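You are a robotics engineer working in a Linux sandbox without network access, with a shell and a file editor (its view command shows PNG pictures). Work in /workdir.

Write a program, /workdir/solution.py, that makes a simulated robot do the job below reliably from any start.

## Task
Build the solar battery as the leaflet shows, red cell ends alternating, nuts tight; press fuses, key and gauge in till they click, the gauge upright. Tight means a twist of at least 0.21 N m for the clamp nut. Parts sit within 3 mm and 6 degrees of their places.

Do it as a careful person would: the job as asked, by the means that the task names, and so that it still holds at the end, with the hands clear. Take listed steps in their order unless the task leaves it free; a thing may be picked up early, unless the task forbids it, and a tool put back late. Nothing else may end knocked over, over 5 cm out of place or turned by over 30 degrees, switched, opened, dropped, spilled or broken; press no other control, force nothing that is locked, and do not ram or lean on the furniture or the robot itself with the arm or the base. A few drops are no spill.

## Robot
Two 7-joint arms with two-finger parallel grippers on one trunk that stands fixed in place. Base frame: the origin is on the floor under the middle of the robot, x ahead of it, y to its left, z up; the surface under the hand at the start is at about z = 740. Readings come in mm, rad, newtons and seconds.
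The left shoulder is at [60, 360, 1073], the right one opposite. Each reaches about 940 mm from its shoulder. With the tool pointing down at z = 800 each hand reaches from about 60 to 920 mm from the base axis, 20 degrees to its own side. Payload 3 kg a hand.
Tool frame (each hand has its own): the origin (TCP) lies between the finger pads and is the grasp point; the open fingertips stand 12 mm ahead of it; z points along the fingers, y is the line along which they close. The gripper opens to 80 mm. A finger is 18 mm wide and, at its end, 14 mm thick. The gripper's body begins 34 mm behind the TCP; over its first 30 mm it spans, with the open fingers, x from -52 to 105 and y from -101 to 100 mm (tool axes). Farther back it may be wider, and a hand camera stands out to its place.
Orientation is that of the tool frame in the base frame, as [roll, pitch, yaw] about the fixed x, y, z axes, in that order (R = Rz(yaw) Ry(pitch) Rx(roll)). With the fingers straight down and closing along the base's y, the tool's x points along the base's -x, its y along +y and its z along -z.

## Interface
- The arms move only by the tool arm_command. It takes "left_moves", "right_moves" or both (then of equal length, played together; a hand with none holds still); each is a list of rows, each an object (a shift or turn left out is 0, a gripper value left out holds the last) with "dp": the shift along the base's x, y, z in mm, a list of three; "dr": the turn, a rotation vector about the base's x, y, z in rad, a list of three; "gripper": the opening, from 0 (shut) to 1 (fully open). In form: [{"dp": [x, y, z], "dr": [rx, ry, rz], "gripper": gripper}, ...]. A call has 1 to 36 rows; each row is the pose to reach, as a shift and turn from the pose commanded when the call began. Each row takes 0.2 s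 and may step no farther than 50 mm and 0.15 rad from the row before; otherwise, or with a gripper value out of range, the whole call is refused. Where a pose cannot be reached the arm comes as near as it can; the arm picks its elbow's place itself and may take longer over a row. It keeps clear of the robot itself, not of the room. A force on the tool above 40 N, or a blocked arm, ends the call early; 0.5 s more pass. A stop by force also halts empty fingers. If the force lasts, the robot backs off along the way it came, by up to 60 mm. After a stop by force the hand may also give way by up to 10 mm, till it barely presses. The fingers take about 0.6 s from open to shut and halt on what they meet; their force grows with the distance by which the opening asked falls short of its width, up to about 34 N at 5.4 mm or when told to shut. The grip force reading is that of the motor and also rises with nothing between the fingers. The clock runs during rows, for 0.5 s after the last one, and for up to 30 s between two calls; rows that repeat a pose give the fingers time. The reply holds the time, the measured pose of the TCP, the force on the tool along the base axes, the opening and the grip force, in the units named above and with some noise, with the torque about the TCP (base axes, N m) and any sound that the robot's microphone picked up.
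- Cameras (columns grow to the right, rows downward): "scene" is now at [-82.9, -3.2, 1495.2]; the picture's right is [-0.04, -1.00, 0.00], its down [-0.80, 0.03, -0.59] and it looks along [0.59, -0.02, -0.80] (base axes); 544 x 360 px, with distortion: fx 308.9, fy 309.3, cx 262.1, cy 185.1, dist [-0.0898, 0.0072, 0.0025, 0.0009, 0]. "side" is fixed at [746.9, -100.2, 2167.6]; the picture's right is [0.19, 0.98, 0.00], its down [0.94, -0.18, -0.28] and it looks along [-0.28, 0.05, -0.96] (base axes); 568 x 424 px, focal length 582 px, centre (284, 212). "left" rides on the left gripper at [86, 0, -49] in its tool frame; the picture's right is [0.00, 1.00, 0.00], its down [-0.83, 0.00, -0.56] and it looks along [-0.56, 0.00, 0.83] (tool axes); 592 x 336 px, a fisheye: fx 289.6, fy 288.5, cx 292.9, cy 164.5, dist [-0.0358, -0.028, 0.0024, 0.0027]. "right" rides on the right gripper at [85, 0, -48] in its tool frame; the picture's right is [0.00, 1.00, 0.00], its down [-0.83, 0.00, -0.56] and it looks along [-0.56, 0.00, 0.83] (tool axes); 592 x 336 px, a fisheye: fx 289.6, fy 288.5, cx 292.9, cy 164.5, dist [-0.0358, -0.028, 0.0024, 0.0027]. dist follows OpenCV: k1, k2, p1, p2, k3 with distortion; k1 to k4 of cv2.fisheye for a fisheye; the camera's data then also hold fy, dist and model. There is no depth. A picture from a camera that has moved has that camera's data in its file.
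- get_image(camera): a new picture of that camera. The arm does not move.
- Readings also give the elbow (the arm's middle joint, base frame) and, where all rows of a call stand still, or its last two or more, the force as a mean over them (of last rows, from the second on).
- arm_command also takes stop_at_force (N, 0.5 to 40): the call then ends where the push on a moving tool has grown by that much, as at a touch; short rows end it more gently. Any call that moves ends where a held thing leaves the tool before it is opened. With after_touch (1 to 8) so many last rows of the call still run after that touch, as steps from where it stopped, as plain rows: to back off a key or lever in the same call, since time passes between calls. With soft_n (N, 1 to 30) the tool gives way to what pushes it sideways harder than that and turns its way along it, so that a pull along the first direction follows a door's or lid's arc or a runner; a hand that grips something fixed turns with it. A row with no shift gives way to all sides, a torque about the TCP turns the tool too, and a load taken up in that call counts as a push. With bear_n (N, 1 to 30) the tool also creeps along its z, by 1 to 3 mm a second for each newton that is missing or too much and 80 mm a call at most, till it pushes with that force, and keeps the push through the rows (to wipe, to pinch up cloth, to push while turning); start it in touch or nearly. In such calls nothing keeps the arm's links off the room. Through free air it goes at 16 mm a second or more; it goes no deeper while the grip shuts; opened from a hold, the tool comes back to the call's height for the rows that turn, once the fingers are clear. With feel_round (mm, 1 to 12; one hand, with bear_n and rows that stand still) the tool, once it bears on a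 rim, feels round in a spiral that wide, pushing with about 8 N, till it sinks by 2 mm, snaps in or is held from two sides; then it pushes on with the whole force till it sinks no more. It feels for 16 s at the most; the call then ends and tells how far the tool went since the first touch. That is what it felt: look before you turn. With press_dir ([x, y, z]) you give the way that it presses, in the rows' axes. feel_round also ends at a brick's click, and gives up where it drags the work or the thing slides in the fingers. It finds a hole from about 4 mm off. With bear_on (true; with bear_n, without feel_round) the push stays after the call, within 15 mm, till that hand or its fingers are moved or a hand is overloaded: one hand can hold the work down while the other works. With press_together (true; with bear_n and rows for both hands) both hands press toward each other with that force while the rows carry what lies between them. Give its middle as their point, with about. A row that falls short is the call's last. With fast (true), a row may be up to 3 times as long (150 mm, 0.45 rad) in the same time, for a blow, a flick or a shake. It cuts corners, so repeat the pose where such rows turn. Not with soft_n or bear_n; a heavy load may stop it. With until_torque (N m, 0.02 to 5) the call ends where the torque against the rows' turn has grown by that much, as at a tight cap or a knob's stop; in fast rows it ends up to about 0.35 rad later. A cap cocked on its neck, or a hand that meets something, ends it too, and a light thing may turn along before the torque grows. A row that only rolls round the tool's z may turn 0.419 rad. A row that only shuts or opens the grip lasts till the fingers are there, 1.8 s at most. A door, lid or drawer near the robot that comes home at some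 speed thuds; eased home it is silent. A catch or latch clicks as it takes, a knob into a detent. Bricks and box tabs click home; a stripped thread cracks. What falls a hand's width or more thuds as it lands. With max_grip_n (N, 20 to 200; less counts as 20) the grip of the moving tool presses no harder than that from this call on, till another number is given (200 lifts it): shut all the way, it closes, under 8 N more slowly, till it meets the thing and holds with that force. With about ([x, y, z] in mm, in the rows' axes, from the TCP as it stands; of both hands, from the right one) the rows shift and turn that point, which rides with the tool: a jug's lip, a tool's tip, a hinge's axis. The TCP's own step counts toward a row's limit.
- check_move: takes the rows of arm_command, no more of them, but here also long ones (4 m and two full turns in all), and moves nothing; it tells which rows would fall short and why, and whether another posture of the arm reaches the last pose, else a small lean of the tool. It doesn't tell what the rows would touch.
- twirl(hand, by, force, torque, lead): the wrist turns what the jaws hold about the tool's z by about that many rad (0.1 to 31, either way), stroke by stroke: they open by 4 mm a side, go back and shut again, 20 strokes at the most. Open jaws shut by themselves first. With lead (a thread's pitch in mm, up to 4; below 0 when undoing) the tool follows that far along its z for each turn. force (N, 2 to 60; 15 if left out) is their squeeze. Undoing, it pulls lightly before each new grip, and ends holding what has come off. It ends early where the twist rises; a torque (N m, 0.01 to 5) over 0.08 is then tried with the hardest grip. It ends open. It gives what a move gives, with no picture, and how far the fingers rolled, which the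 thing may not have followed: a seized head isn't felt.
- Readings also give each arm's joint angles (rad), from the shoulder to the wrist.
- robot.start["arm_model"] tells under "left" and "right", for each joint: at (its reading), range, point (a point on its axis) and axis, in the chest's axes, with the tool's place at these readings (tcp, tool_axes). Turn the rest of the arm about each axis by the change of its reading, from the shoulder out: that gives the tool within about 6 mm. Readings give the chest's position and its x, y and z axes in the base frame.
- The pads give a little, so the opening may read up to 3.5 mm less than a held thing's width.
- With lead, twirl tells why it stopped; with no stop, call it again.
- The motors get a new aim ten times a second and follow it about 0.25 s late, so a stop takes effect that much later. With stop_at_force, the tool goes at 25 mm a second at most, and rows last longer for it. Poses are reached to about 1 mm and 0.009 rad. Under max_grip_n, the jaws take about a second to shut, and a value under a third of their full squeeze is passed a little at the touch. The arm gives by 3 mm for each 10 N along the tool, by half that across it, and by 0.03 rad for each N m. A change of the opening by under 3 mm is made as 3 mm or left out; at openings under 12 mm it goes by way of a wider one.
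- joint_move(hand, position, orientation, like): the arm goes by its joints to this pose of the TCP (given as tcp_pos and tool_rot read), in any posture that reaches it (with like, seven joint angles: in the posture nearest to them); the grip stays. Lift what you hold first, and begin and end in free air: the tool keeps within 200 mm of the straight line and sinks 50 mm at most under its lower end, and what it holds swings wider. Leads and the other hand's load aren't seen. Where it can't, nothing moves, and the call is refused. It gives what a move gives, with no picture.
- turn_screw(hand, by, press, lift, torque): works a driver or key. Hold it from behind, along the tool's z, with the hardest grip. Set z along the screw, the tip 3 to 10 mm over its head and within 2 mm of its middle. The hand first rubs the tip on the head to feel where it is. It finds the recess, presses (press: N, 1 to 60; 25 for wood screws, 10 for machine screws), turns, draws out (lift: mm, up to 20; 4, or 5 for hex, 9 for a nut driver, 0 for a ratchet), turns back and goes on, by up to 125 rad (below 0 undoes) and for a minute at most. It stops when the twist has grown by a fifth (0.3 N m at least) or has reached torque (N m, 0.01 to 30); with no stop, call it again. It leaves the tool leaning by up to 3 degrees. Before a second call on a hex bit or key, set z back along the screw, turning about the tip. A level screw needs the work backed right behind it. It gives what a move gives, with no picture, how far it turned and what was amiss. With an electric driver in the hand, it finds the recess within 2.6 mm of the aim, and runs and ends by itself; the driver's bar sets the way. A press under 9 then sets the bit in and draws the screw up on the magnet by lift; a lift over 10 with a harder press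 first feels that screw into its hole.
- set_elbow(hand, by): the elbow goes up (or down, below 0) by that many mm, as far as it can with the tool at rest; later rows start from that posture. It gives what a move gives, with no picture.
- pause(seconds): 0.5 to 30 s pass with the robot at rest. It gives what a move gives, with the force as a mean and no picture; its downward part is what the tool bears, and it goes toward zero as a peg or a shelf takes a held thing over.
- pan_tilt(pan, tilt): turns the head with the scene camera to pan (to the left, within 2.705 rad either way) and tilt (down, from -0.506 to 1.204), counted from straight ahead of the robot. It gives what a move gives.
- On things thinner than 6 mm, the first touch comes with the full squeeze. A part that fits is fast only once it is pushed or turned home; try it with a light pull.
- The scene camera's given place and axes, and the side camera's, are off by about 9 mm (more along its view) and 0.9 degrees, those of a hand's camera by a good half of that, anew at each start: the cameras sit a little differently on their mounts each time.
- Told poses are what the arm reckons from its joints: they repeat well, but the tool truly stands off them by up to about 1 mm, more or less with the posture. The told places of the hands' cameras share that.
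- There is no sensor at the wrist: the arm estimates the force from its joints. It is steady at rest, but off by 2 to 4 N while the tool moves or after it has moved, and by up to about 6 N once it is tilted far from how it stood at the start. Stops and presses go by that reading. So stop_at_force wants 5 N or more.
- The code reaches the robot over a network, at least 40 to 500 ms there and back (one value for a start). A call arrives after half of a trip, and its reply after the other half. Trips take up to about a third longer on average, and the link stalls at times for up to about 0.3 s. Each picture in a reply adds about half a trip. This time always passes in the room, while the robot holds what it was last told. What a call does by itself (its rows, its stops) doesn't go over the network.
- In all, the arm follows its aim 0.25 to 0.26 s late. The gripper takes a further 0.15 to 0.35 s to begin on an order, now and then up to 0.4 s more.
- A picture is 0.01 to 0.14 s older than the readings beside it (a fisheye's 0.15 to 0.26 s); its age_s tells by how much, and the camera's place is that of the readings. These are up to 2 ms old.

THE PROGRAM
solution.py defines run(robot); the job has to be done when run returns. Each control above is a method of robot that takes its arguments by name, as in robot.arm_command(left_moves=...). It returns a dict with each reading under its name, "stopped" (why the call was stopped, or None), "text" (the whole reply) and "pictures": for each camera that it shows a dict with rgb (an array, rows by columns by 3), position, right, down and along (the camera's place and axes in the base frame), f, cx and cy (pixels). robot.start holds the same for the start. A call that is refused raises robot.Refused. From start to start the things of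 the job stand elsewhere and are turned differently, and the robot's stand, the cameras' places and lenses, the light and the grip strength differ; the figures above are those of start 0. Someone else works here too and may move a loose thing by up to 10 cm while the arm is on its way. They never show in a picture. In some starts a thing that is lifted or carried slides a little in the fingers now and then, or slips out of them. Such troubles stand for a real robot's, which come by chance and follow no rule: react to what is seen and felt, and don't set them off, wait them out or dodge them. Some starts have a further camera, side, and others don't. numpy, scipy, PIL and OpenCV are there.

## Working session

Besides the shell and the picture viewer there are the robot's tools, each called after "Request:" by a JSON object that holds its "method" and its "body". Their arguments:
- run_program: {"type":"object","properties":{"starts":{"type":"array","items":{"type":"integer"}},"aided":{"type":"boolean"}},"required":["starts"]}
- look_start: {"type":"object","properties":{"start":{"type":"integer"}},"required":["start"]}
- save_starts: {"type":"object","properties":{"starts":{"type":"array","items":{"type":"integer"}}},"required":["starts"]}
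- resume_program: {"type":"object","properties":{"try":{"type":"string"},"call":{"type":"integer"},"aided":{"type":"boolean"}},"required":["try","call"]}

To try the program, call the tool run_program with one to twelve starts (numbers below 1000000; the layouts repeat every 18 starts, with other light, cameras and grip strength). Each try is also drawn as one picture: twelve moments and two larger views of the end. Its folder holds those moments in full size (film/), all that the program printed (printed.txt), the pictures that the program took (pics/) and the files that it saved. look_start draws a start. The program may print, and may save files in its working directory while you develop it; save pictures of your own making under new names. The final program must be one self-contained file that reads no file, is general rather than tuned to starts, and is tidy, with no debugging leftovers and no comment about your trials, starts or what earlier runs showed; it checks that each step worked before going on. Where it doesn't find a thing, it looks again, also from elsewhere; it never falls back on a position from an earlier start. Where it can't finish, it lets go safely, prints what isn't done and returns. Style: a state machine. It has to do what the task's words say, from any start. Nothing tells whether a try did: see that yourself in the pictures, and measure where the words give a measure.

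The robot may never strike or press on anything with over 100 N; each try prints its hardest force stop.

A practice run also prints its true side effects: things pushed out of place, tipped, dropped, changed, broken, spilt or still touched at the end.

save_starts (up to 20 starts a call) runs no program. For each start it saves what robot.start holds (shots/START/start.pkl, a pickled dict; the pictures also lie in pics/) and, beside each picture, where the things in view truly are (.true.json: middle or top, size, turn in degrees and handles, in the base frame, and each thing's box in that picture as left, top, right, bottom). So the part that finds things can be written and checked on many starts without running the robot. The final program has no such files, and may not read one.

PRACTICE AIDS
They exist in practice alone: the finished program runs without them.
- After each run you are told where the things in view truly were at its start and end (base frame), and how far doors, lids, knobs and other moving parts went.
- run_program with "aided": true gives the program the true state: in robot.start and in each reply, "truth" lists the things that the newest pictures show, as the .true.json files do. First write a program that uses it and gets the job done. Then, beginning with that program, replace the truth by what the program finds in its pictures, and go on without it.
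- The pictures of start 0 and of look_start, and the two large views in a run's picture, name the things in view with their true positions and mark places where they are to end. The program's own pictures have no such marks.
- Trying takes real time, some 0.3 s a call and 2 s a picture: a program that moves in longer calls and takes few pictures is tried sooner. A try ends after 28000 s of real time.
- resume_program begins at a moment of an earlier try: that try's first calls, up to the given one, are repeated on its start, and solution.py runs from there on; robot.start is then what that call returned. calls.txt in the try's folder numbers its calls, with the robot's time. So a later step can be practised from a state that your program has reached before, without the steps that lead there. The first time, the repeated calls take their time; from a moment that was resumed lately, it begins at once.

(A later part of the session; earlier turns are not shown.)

```bash
cd /workdir && sed -n 1,700p solution.py
```

```text
"""Builds the solar battery of the leaflet with two arms and their hand cameras.

Every thing is known by a model of boxes and cylinders. Colour finds a thing, its edges give its pose, and the same
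models keep the hands clear. A state machine takes the parts in the leaflet's order and checks each one.
Lengths are in mm, angles in rad; a pose is a 4 x 4 matrix in the robot's base frame.
"""
import itertools
import math
from collections import Counter
from contextlib import suppress
from dataclasses import dataclass, field, replace
from functools import cache, cached_property

import cv2
import numpy as np
from scipy import ndimage
from scipy.optimize import least_squares
from scipy.spatial import ConvexHull, cKDTree
from scipy.spatial.transform import Rotation

TABLE_Z = 740.0
PI = math.pi
X, Y, Z = np.eye(3)
DOWN = np.diag([-1.0, 1.0, -1.0])


class Trouble(Exception):
    """A step did not go as planned; the state machine looks again and tries anew."""


# ---------------------------------------------------------------- geometry

def rot(vector):
    return cv2.Rodrigues(np.asarray(vector, float))[0]


def rotvec(matrix):
    return Rotation.from_matrix(matrix[:3, :3]).as_rotvec()


def pose(place=(0, 0, 0), axes=None):
    T = np.eye(4)
    T[:3, 3] = place
    if axes is not None:
        T[:3, :3] = axes
    return T


def inv(T):
    return pose(-T[:3, :3].T @ T[:3, 3], T[:3, :3].T)


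def apply(T, points):
    return np.asarray(points, float) @ T[:3, :3].T + T[:3, 3]


def shifted(T, by):
    return pose(T[:3, 3] + by, T[:3, :3])


def turned(T, by, about):
    R = rot(by)
    return pose(about + R @ (T[:3, 3] - about), R @ T[:3, :3])


def length(v):
    return np.sqrt(np.einsum("...i,...i", v, v))


def unit(v):
    v = np.asarray(v, float)
    return v / np.maximum(length(v), 1e-9)[..., None]


def angle(a, b):
    return math.acos(float(np.clip(unit(a) @ unit(b), -1, 1)))


def wrap(a):
    return (a + PI) % (2 * PI) - PI


def swing(a, b):
    """The smallest turn that takes direction a to direction b."""
    return unit(np.cross(a, b)) * angle(a, b)


def heading(T):
    return math.atan2(T[1, 0], T[0, 0])


def spread(low, high, step):
    """The middles of the pieces, each about a step long, between low and high."""
    n = max(1, round((high - low) / step))
    return low + (np.arange(n) + 0.5) * (high - low) / n


def fenced(low, high, step):
    """Points at most a step apart from low to high, both included."""
    return np.linspace(low, high, max(1, math.ceil((high - low) / step)) + 1)


def lattice(*axes):
    return np.stack(np.meshgrid(*axes, indexing="ij"), -1).reshape(-1, len(axes))


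# ---------------------------------------------------------------- shapes

class Box:
    def __init__(self, x, y, z, colour=None):
        self.low, self.high = np.array([x, y, z], float).T
        self.middle, self.half = (self.low + self.high) / 2, (self.high - self.low) / 2
        self.colour = colour

    def distance(self, points):
        d = np.abs(points - self.middle) - self.half
        return length(np.maximum(d, 0)) + np.minimum(d.max(-1), 0)

    def span(self, start, way):
        """Where the lines start + t * way enter and leave."""
        way = np.where(np.abs(way) < 1e-9, 1e-9, way)
        a, b = (self.low - start) / way, (self.high - start) / way
        return np.minimum(a, b).max(-1), np.maximum(a, b).min(-1)

    def faces(self, step, spacing=spread):
        """Points on the surface, their normals and the area that each stands for."""
        for k, side in itertools.product(range(3), (-1, 1)):
            if self.half[k] == 0 and side < 0:
                continue
            axes = [spacing(lo, hi, step) for lo, hi in zip(self.low, self.high)]
            axes[k] = [self.middle[k] + side * self.half[k]]
            points = lattice(*axes)
            area = 4 * np.prod(np.delete(self.half, k))
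            if area > 0:
                yield points, np.tile(np.eye(3)[k] * side, (len(points), 1)), area / len(points)

    def edges(self, step):
        """Points on the edges, their tangents and the normals of the two faces that meet there."""
        flat = self.half[2] == 0
        for k, si, sj in itertools.product(range(3), (-1, 1), (-1, 1)):
            i, j = [n for n in range(3) if n != k]
            if self.half[k] < 1.5 or (flat and sj < 0):
                continue
            along = spread(self.low[k] + 0.7, self.high[k] - 0.7, step)
            points = np.tile(self.middle, (len(along), 1))
            points[:, k] = along
            points[:, i] += si * self.half[i]
            points[:, j] += sj * self.half[j]
            e = np.eye(3)
            yield [points] + [np.tile(v, (len(along), 1)) for v in (e[k], Z if flat else e[i] * si, e[j] * sj)]


class Cylinder:
    """Its axis is along z."""

    def __init__(self, diameter, z, colour=None, at=(0, 0)):
        self.radius, self.colour = diameter / 2, colour
        self.low = np.array([at[0] - self.radius, at[1] - self.radius, z[0]], float)
        self.high = np.array([at[0] + self.radius, at[1] + self.radius, z[1]], float)
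        self.middle, self.half = (self.low + self.high) / 2, (self.high - self.low) / 2

    def distance(self, points):
        q = points - self.middle
        d = np.stack([length(q[..., :2]) - self.radius, np.abs(q[..., 2]) - self.half[2]], -1)
        return length(np.maximum(d, 0)) + np.minimum(d.max(-1), 0)

    def span(self, start, way):
        q = start - self.middle
        a = np.maximum(np.sum(way[..., :2] ** 2, -1), 1e-9)
        b = np.sum(q[..., :2] * way[..., :2], -1)
        square = b * b - a * (np.sum(q[..., :2] ** 2, -1) - self.radius ** 2)
        root = np.sqrt(np.maximum(square, 0))
        rise = np.where(np.abs(way[..., 2]) < 1e-9, 1e-9, way[..., 2])
        lo, hi = (-self.half[2] - q[..., 2]) / rise, (self.half[2] - q[..., 2]) / rise
        enter = np.maximum((-b - root) / a, np.minimum(lo, hi))
        leave = np.minimum((-b + root) / a, np.maximum(lo, hi))
        return enter, np.where(square > 0, leave, -np.inf)

    def ring(self, radius, step):
        a = np.arange(n := max(8, round(2 * PI * radius / step))) * 2 * PI / n
        return np.stack([np.cos(a), np.sin(a), 0 * a], -1)

    def faces(self, step, spacing=spread):
        if self.half[2] > 0:
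            out, rise = self.ring(self.radius, step), spacing(-self.half[2], self.half[2], step)
            points = (self.middle + out * self.radius + rise[:, None, None] * Z).reshape(-1, 3)
            yield points, np.tile(out, (len(rise), 1)), 4 * PI * self.radius * self.half[2] / len(points)
        disc = lattice(*[spread(-self.radius, self.radius, min(step, self.radius))] * 2, [0])
        disc = disc[length(disc) < self.radius]
        for side in (1, -1) if self.half[2] > 0 else (1,):
            normals = np.tile(Z * side, (len(disc), 1))
            yield self.middle + disc + normals * self.half[2], normals, PI * self.radius ** 2 / len(disc)

    def edges(self, step):
        out = self.ring(self.radius, step)
        for side in (1, -1) if self.half[2] > 0 else (1,):
            cap = np.tile(Z * side, (len(out), 1))
            points = self.middle + out * self.radius + cap * self.half[2]
            yield [points, np.cross(Z, out), out if self.half[2] > 0 else cap, cap]

    def outline(self, eye, step):
        """The two lines along which the mantle is seen edge-on from the eye."""
        toward = (eye - self.middle) * [1, 1, 0]
        rise = spread(0.7 - self.half[2], self.half[2] - 0.7, step)
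        if self.half[2] < 1.5 or length(toward) < 1.2 * self.radius:
            return
        for side in (-1, 1):
            out = rot(Z * side * math.acos(self.radius / length(toward))) @ unit(toward)
            yield self.middle + out * self.radius + rise[:, None] * Z, np.tile(Z, (len(rise), 1)), out


def box(sx, sy, z, colour=None, at=(0, 0)):
    return Box((at[0] - sx / 2, at[0] + sx / 2), (at[1] - sy / 2, at[1] + sy / 2), z, colour)


def patch(sx, sy, z, colour, at=(0, 0)):
    return box(sx, sy, (z, z), colour, at)


def spot(diameter, z, colour, at=(0, 0)):
    return Cylinder(diameter, (z, z), colour, at)


@dataclass(eq=False)
class Grip:
    """A way to hold a part: the tool's pose in the part's frame, and the width between the pads.

    hanging is the part's turn when the fingers come straight down on it. A rough grip may turn the part as it shuts.
    """
    T: np.ndarray
    width: float
    cost: float
    hanging: np.ndarray
    rough: bool = False

    @property
    def approach(self):
        return -self.hanging[2]


def grips(tips, closing, approach, width, leans=(), cost=0.0, turns=2):
    """The fingers come along approach till their tips reach a point, at each of the turns about that line and
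    leaning either way about the line along which they close."""
    found = []
    for k, lean in itertools.product(range(turns), (0, *leans, *-np.array(leans))):
        y = rot(approach * 2 * PI * k / turns) @ closing
        z = rot(y * lean) @ approach
        pad = np.array(tips) - approach * (9 * math.cos(lean) + 8.5 * abs(math.sin(lean)))
        found.append(Grip(pose(pad - 3 * z, np.array([np.cross(y, z), y, z]).T), width, cost + 6 * abs(lean),
                          DOWN @ [np.cross(y, approach), y, approach]))
    return found


def flank_grips(depth, z, closing, width, leans, cost=0.0):
    """The fingers come from either side at a height, till their tips are that deep past the part's axis."""
    across = np.cross(closing, Z)
    return [grip for way in (across, -across) for grip in grips(way * depth + Z * z, closing, way, width, leans, cost)]


class Shape:
    """A rigid thing, upright as in the leaflet, with its origin under its middle.

    marks are flat patches and holes on faces that look up. rests are the turns in which it can lie, the usual one
    first. folds is the number of turns about z that leave it alike, 0 for a round thing.
    """

    def __init__(self, name, solids, marks=(), step=2.5, folds=1, rests=((0, 0, 0),), grips=()):
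        self.name, self.solids, self.marks, self.step = name, solids, marks, step
        self.folds, self.rests, self.grips = folds, [rot(r) for r in rests], grips
        self.low, self.high = np.min([s.low for s in solids], 0), np.max([s.high for s in solids], 0)
        self.middle, self.radius = (self.low + self.high) / 2, length(self.high - self.low) / 2
        self.colour = max(solids, key=lambda s: np.prod(s.half)).colour
        self.wires = [(s.colour, np.vstack([p for p, _, _ in s.faces(12, fenced)])) for s in (*solids, *marks)]
        self.hull = np.vstack([p for s in solids for p, _, _ in s.faces(max(4, step), fenced)])
        self.hull = self.hull[self.distance(self.hull) > -0.1]

        edges = [np.vstack(c) for c in zip(*(e for s in (*solids, *marks) for e in s.edges(step)))]
        bare = self.distance(edges[0] + 0.3 * (edges[2] + edges[3])) > 0.1
        self.edge, self.tangent, self.face_a, self.face_b = (c[bare] for c in edges)

        skin = []
        for solid in (*solids, *marks):
            for points, normals, area in solid.faces(1.2 * step):
                keep = self.distance(points + 0.3 * normals) > 0.1
                for mark in marks[marks.index(solid) + 1:] if solid in marks else marks:
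                    keep &= mark.distance(points) > 0.05
                if solid.colour and keep.any():
                    n = keep.sum()
                    skin.append((points[keep], normals[keep], np.full(n, area), np.full(n, COLOURS.index(solid.colour))))
        self.skin, self.normal, self.area, self.paint = (np.concatenate(c) for c in zip(*skin))

    def distance(self, points):
        return np.min([s.distance(points) for s in self.solids], 0)

    def hides(self, points, eye):
        """Which points (in the shape's frame) it hides from the eye."""
        way, hidden = eye - points, np.zeros(len(points), bool)
        for solid in self.solids:
            enter, leave = solid.span(points, way)
            hidden |= (leave > np.maximum(enter, 0)) & (enter < 1)
        return hidden

    def contours(self, eye):
        """The points on edges and outlines that the eye sees, and their tangents, in the shape's frame."""
        look = unit(eye - self.edge)
        a, b = np.sum(look * self.face_a, 1), np.sum(look * self.face_b, 1)
        facing = np.maximum(a, b) > 0.12
        points, tangents = [self.edge[facing]], [self.tangent[facing]]
        lifted = [(self.edge + 0.3 * (self.face_a + self.face_b))[facing]]
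        for solid in self.solids:
            if isinstance(solid, Cylinder):
                for line, along, out in solid.outline(eye, self.step):
                    points.append(line)
                    tangents.append(along)
                    lifted.append(line + 0.3 * out)
        seen = ~self.hides(np.vstack(lifted), eye)
        return np.vstack(points)[seen], np.vstack(tangents)[seen]


# ---------------------------------------------------------------- the things of the job

COLOURS = ["table", "red", "orange", "yellow", "lime", "blue", "wood", "black", "grey", "white", "brass", "metal"]

DECK, FLOOR, SHOULDER, ROD_TOP = 32.0, 8.0, 135.0, 162.0
SOCKET_X = -80.0
FUSE_Y = {"red": 98.0, "blue": 52.0, "yellow": 6.0}
KEY_Y, GAUGE_Y = -46.0, -100.0
POCKET_Y, SLOT_Y, ROD_Y = (66.0, 22.0, -22.0, -66.0), (44.0, 0.0, -44.0), (110.0, -110.0)
POST_X, WASHER_TOP, PITCH = 15.0, 107.0, 1.25
RACK_FLOOR, RACK_Y = 5.0, (45.0, 0.0, -45.0)

CASE = Shape("case", [
    Box((-113, -37), (-125, 125), (5, DECK), "grey"), Box((-37, 37), (-125, 125), (5, 40), "grey"),
    Box((-116, 40), (-128, 128), (0, 5)),
    *[Cylinder(14, (40, SHOULDER), at=(0, y)) for y in ROD_Y],
    *[Cylinder(8, (SHOULDER, ROD_TOP), at=(0, y)) for y in ROD_Y]], [
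    *[patch(53.6, 28.6, 40, "black", (0, y)) for y in POCKET_Y],
    *[patch(59.4, 9.4, 40, "black", (0, y)) for y in SLOT_Y],
    *[patch(4, 23, DECK, "black", (SOCKET_X, y)) for y in FUSE_Y.values()],
    *[patch(13, 40, DECK, colour, (SOCKET_X - 23, y)) for colour, y in FUSE_Y.items()],
    spot(12.8, DECK, "black", (SOCKET_X, KEY_Y)), spot(30.8, DECK, "black", (SOCKET_X, GAUGE_Y))], step=5)
BLOCK = Shape("wooden block", [box(50, 200, (0, 22), "wood")], step=5, folds=2)
RACK = Shape("rack", [box(80, 140, (0, 20), "wood")], step=5, folds=2)
FULL_RACK = Shape(
    "full rack", [*RACK.solids, *[box(58, 8, (20, RACK_FLOOR + 75), "lime", (0, y)) for y in RACK_Y]], step=5, folds=2)
LEAFLET = Shape("leaflet", [box(300, 420, (0, 4), "metal")], step=10, rests=[(0, -PI / 3, 0)])

LEANS = (0.15, 0.3, 0.45)
UPRIGHT, UPSIDE_DOWN, ON_X, ON_Y = np.array([(0, 0, 0), (PI, 0, 0), (0, PI / 2, 0), (PI / 2, 0, 0)])
FUSES = {colour: Shape(
    colour + " fuse", [box(8.8, 28.8, (12.5, 34), colour), *[box(1, 8.2, (0, 12.5), "metal", (0, y)) for y in (-7, 7)]],
    step=2, folds=2, rests=[ON_X, UPRIGHT, UPSIDE_DOWN, ON_Y],
    grips=[*grips((0, 0, 18), X, -Z, 9, LEANS), *grips((0, 0, 23), Y, -Z, 29, LEANS, 6), *grips((0, 0, 28), X, Z, 9, LEANS),
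< truncated lines 354-388 >
...  step=2, folds=0, rests=[UPRIGHT, ON_X],
    grips=[*grips((0, 0, 23), Y, -Z, 12, LEANS[:2], turns=12), *flank_grips(7.5, 8, Y, 18, LEANS)])
    for colour in ("red", "black")}
PRESSURE_PLATE = Shape(
    "pressure plate", [box(54, 248, (0, 12), "white")],
    [*[spot(9.6, 12, None, (0, y)) for y in ROD_Y], *[spot(15, 12, None, (-POST_X, y)) for y in (66, -66)],
     patch(16, 16, 12, "red", (8, 66)), patch(16, 16, 12, "black", (8, -66))], step=4,
    grips=[grip for y in (0, -12, 12) for grip in grips((0, y, 2.5), X, -Z, 54, LEANS[:2], abs(y) / 3)])
NUT = Shape(
    "nut", [Cylinder(29.8, (5.5, 17), "black"), Cylinder(17.5, (0, 5.5))], [spot(8.3, 17, "black")],
    step=2, folds=0, rests=[UPRIGHT, UPSIDE_DOWN, ON_X],
    grips=[*grips((0, 0, 5), Y, -Z, 30, turns=12), *grips((0, 0, 15), Y, Z, 30, LEANS[:2], turns=4),
           *flank_grips(6, 10.5, Y, 30, LEANS), *flank_grips(6, 7, Y, 30, LEANS, 1)])


@dataclass(eq=False)
class Thing:
    shape: Shape
    T: np.ndarray
    fitted: bool = False
    quality: float = 0.0

    @property
    def middle(self):
        return apply(self.T, self.shape.middle)

    @property
    def fixed(self):
        return self.fitted or self.shape in (CASE, LEAFLET)

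    @property
    def upright(self):
        return self.T[2, 2] > 0.9

    @property
    def upside_down(self):
        return self.T[2, 2] < -0.8

    def hides(self, points, eye):
        way = eye - points
        t = np.clip(np.sum((self.middle - points) * way, 1) / np.sum(way * way, 1), 0, 1)
        near = length(points + t[:, None] * way - self.middle) < self.shape.radius
        if near.any():
            back = inv(self.T)
            near[near] = self.shape.hides(apply(back, points[near]), apply(back, eye))
        return near



# ---------------------------------------------------------------- the hand's own shape, in its tool frame

CAMERA_PLACE, CAMERA_PITCH = np.array([86.0, 0.0, -49.0]), 0.597
CAMERA_AXIS = np.array([-math.sin(CAMERA_PITCH), 0.0, math.cos(CAMERA_PITCH)])
FINGERTIP, FULL_OPENING = 12.0, 80.0
FINGER_MARGIN, BODY_MARGIN = 1.0, 5.0


class Hull:
    """A convex piece of the hand, given by cross sections (z, x from, x to, y from, y to) from the front back.

    side tells which finger it moves with, 0 for none.
    """

    def __init__(self, *sections, side=0):
        self.side, self.margin = side, FINGER_MARGIN if side else BODY_MARGIN
        corners = np.array([(x, y, z) for z, x0, x1, y0, y1 in sections for x in (x0, x1) for y in (y0, y1)], float)
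        self.planes = np.unique(ConvexHull(corners).equations.round(5), axis=0)
        self.middle = (corners.min(0) + corners.max(0)) / 2
        self.radius = length(corners - self.middle).max()
        step = 3.5 if side else 9
        rings = [ring for a, b in zip(sections, sections[1:])
                 for ring in np.linspace(a, b, math.ceil(np.abs(np.subtract(a, b)).max() / step) + 1)]
        points = np.unique(np.vstack([lattice(fenced(*sorted(r[1:3]), step), fenced(*sorted(r[3:]), step), r[:1])
                                      for r in rings]), axis=0)
        self.skin = points[self.distance(points) > -2]

    def distance(self, points):
        return (points @ self.planes[:, :3].T + self.planes[:, 3]).max(-1)

    def hides(self, points, eye, margin):
        height = self.planes[:, :3] @ eye + self.planes[:, 3] - margin
        slope = (points - eye) @ self.planes[:, :3].T
        t = -height / np.where(np.abs(slope) < 1e-9, 1e-9, slope)
        enter, leave = np.where(slope < 0, t, 0).max(1), np.where(slope >= 0, t, 1).min(1)
        return enter < np.minimum(leave, 1)

    def placed(self, T, opening):
        return T @ pose(Y * self.side * opening / 2)


FINGERS = [Hull(*[(z, -x, x, side * y0, side * y1) for z, x, y0, y1 in piece], side=side) for side in (-1, 1) for piece in (
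    [(FINGERTIP, 9, 0, 14), (-6, 9.5, 0, 14)],
    [(-6, 9.5, 6, 14), (-23, 10.5, 11, 24.5), (-34, 10.5, 11, 24.5)])]
PALM = Hull((-33, -11, 11, -91, 91), (-48, -15, 15, -102, 102), (-72, -21, 21, -104, 104), (-140, -24, 24, -92, 92))
HAND = [*FINGERS, PALM,
        Hull((-41, -53, -28, -18, 18), (-86, -53, -28, -18, 18)),
        Hull((-44, 86, 95, -14, 14), (-59, 69, 106, -14, 14), (-76, 72, 90, -14, 14)),
        Hull((-60, 68, 80, -6, 6), (-82, 20, 74, -6, 6), (-94, 20, 34, -6, 6)),
        Hull((-76, -32, 32, -32, 32), (-100, -44, 44, -44, 44), (-200, -46, 46, -46, 46))]
HAND_SKIN = np.vstack([hull.skin for hull in HAND])
HAND_SIDES, HAND_MARGINS = np.vstack([np.tile([hull.side, hull.margin], (len(hull.skin), 1)) for hull in HAND]).T


def hand_points(T, opening):
    return apply(T, HAND_SKIN + np.outer(HAND_SIDES, Y) * opening / 2)

# ---------------------------------------------------------------- pictures

def ramp(value, zero, one):
    return np.clip((value - zero) / (one - zero), 0, 1)


def band(value, a, b, c, d):
    return ramp(value, a, b) * ramp(value, d, c)


class Lens:
    """What is learnt about one camera: how it truly sits on its mount, and how it shows the table's green."""

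    def __init__(self):
        self.mount = np.zeros(6)
        self.greens = []

    def balance(self, rgb):
        hue, saturation, value = cv2.split(cv2.cvtColor(rgb, cv2.COLOR_RGB2HSV))
        table = (hue > 38) & (hue < 80) & (saturation > 35) & (value > 30) & (value < 215)
        if table.mean() > 0.08 or not self.greens:
            self.greens.append(np.median(rgb[table], 0) if table.any() else np.array([92.0, 110.0, 84.0]))
        cast = np.median([g / g[1] for g in self.greens], 0)
        return np.array([0.835, 1.0, 0.765]) / cast * 110 / np.median([g[1] for g in self.greens])


class View:
    """A picture and the camera that took it. hands are the (pose, opening) of the hands that may hide things."""

    def __init__(self, picture, lens, hands=()):
        self.lens = lens
        self.image = (picture["rgb"] * lens.balance(picture["rgb"])).astype(np.float32)
        u, _, vt = np.linalg.svd(np.array([picture["right"], picture["down"], picture["along"]], float).T)
        self.told = pose(picture["position"], u @ vt)
        self.focal = np.array([picture["f"], picture.get("fy", picture["f"])], float)
        self.centre = np.array([picture["cx"], picture["cy"]], float)
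        self.dist = np.array(picture.get("dist", np.zeros(5)), float)
        self.fisheye = picture.get("model") == "fisheye"
        self.hulls = []
        for T, opening in hands:
            own = length(apply(T, CAMERA_PLACE) - self.eye) < 30
            if own or length(T[:3, 3] - self.eye) < 400 or not self.fisheye:
                self.hulls += [(hull.placed(T, opening), hull) for hull in ([*FINGERS, PALM] if own else HAND)]

    @property
    def T(self):
        return self.told @ pose(self.lens.mount[:3], rot(self.lens.mount[3:]))

    @property
    def eye(self):
        return apply(self.told, self.lens.mount[:3])

    def project(self, points):
        """Pixels of the points; those outside the lens's field fall far outside the picture."""
        q = apply(inv(self.T), points)
        k, radius = self.dist, length(q[..., :2])
        off_axis = np.arctan2(radius, q[..., 2])
        if self.fisheye:
            t2 = off_axis ** 2
            bent = off_axis * (1 + t2 * (k[0] + t2 * (k[1] + t2 * (k[2] + t2 * k[3]))))
            m = q[..., :2] * (bent / np.maximum(radius, 1e-9))[..., None]
        else:
            x, y = (q[..., i] / np.maximum(q[..., 2], 1) for i in (0, 1))
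            r2 = x * x + y * y
            g = 1 + r2 * (k[0] + r2 * (k[1] + r2 * k[4]))
            m = np.stack([x * g + 2 * k[2] * x * y + k[3] * (r2 + 2 * x * x),
                          y * g + k[2] * (r2 + 2 * y * y) + 2 * k[3] * x * y], -1)
        return np.where((off_axis < 0.98)[..., None], m * self.focal + self.centre, -1000.0)

    def slopes(self, points):
        """The points' pixels, and how these change per mm along each base axis."""
        pixels = self.project(points + np.vstack([np.zeros(3), 0.01 * np.eye(3)])[:, None])
        return pixels[0], np.moveaxis(pixels[1:] - pixels[0], 0, -1) / 0.01

    def inside(self, pixels, border=3):
        rows, columns = self.image.shape[:2]
        return np.all((pixels > border) & (pixels < [columns - 1 - border, rows - 1 - border]), -1)

    def sees(self, points, things=(), margin=1.5):
        """Which points are in the picture and hidden neither by a hand nor by one of the things."""
        seen, eye = self.inside(self.project(points)), self.eye
        if not seen.any():
            return seen
        middle = points[seen].mean(0)
        extent, way = length(points[seen] - middle).max() + margin, middle - eye

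        def in_the_way(centre, radius):
            t = min(max((centre - eye) @ way / (way @ way), 0), 1)
            return math.dist(centre, eye + t * way) < radius + extent * min(1, 1.3 * t + 0.2)

        for T, hull in self.hulls:
            if in_the_way(apply(T, hull.middle), hull.radius):
                seen[seen] = ~hull.hides(apply(inv(T), points[seen]), apply(inv(T), eye), margin)
        for thing in things:
            if in_the_way(thing.middle, thing.shape.radius):
                seen[seen] = ~thing.hides(points[seen], eye)
        return seen

    def covered(self, things, colours=None):
        """The pixels that the hands and the things take up; if colours are given, only their pieces in those."""
        mask = np.zeros(self.image.shape[:2], np.uint8)
        clouds = [apply(thing.T, wire) for thing in things for colour, wire in thing.shape.wires
                  if colours is None or colour in colours]
        clouds += [apply(T, hull.skin) for T, hull in self.hulls if hull is not PALM]
        for cloud in clouds:
            pixels = self.project(cloud)
            pixels = np.rint(pixels[pixels[:, 0] > -1000]).astype(np.int32)
            if len(pixels) > 2:
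                cv2.fillConvexPoly(mask, cv2.convexHull(pixels), 1)
        return cv2.dilate(mask, np.ones((5, 5), np.uint8)) > 0

    @cached_property
    def colours(self):
        """For each pixel, how well it fits each of COLOURS, from 0 to 255."""
        rgb = cv2.GaussianBlur(self.image, (0, 0), 0.7)
        hue = (cv2.cvtColor(rgb, cv2.COLOR_RGB2HSV)[..., 0] + 60) % 360 - 60
        value = rgb.max(-1)
        depth = (value - rgb.min(-1)) / (value + 10)
        green = (rgb[..., 1] - (rgb[..., 0] + rgb[..., 2]) / 2) / (value + 50)
        plain = ramp(depth * (value + 10) / (value + 25), 0.27, 0.19) * ramp(green, 0.085, 0.055)
        fits = {"table": band(hue, 68, 82, 165, 185) * ramp(green, 0.045, 0.08),
                "red": band(hue, -35, -22, 9, 15) * ramp(depth, 0.22, 0.36),
                "orange": band(hue, 9, 15, 36, 44) * ramp(depth, 0.4, 0.54),
                "yellow": band(hue, 32, 39, 54, 60) * ramp(depth, 0.38, 0.52),
                "lime": band(hue, 47, 54, 72, 82) * ramp(depth, 0.3, 0.42),
                "blue": band(hue, 180, 195, 240, 255) * ramp(depth, 0.26, 0.4),
                "wood": band(hue, 8, 15, 38, 48) * band(depth, 0.18, 0.28, 0.58, 0.7),
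                "black": np.maximum(plain * ramp(value, 95, 70), ramp(value, 58, 40) * ramp(depth, 0.45, 0.35)),
                "grey": plain * band(value, 25, 45, 150, 185),
                "white": plain * ramp(value, 95, 135),
                "brass": band(hue, 12, 22, 65, 80) * ramp(depth, 0.15, 0.3),
                "metal": plain * ramp(value, 45, 75)}
        return (255 * np.stack([fits[colour] for colour in COLOURS])).astype(np.uint8)

    @cached_property
    def ridges(self):
        """For each pixel, the edges near it: a complex number whose angle is twice that of their normal."""
        rgb = cv2.GaussianBlur(self.image, (0, 0), 0.7)
        rise = cv2.Sobel(rgb, -1, 1, 0, scale=0.125) + 1j * cv2.Sobel(rgb, -1, 0, 1, scale=0.125)
        doubled = np.sum(rise ** 2, -1) / (25 + 0.25 * rgb.mean(-1)) ** 2
        doubled *= ramp(np.sqrt(np.abs(doubled)), 0.05, 0.3) / (np.abs(doubled) + 1e-9)
        return ndimage.gaussian_filter(doubled, 1.0).astype(np.complex64)

    def index(self, pixels):
        rows, columns = self.image.shape[:2]
        return tuple(np.clip(pixels[..., k] + 0.5, 0, size - 1).astype(int) for k, size in ((1, rows), (0, columns)))

    def likeness(self, pixels, paints):
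        """How well the pixels fit the colours of these numbers, from 0 to 1."""
        return self.colours[(paints, *self.index(pixels))] / 255.0

    def sample(self, pixels):
        flat = pixels.reshape(len(pixels), -1, 2).astype(np.float32)
        colours = cv2.remap(self.image, flat, None, cv2.INTER_CUBIC, borderMode=cv2.BORDER_REPLICATE)
        return colours.reshape(*pixels.shape[:-1], 3)


# ---------------------------------------------------------------- poses from edges

@dataclass
class Edges:
    """A model's edge points in one view: how far off the picture's edges lie, in pixels across each edge."""
    points: np.ndarray
    slope: np.ndarray
    offset: np.ndarray
    trust: np.ndarray


def edge_points(view, shape, T, others):
    """The shape's edge points that the view should show, with their pixels, slopes and directions in the picture."""
    local, tangents = shape.contours(apply(inv(T), view.eye))
    points = apply(T, local)
    seen = view.sees(points + 0.5 * unit(view.eye - points), others)
    points, tangents = points[seen], tangents[seen] @ T[:3, :3].T
    pixels, slopes = view.slopes(points)
    along, scale = np.einsum("nij,nj->ni", slopes, tangents), np.abs(slopes).max((1, 2), initial=0)
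    keep = (length(along) > 0.25 * scale) & (scale < 20)
    return points[keep], pixels[keep], slopes[keep], unit(along[keep])


def ridge_match(shape, T, views, others, shifts, most=300):
    """For each shift of the pose, how well the shape's edges lie near like edges of the pictures."""
    total, count = np.zeros(len(shifts)), 1
    for view in views:
        points, pixels, slopes, along = edge_points(view, shape, T, others)
        k = thinned(np.arange(len(points)), most)
        near = view.ridges[view.index(pixels[k] + moved(slopes[k], shifts))]
        total, count = total - (near @ (along[k] @ [1, -1j]) ** 2).real, count + len(k)
    return total / count


def moved(slopes, shifts):
    """How far each of the shifts takes each point in the picture."""
    return (shifts @ slopes.reshape(-1, 3).T).reshape(len(shifts), -1, 2)


def thinned(items, most):
    if len(items) <= most:
        return items
    return items[np.unique((np.arange(most) * 0.61803 % 1 * len(items)).astype(int))]


def snapped(shape, T, views, others, shifts, turns):
    """The best by its edges among the pose's shifts and turns about the vertical."""
    poses = [turned(T, Z * turn, apply(T, shape.middle)) for turn in turns]
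    scores = np.array([ridge_match(shape, P, views, others, shifts) for P in poses])
    turn, shift = np.unravel_index(scores.argmax(), scores.shape)
```

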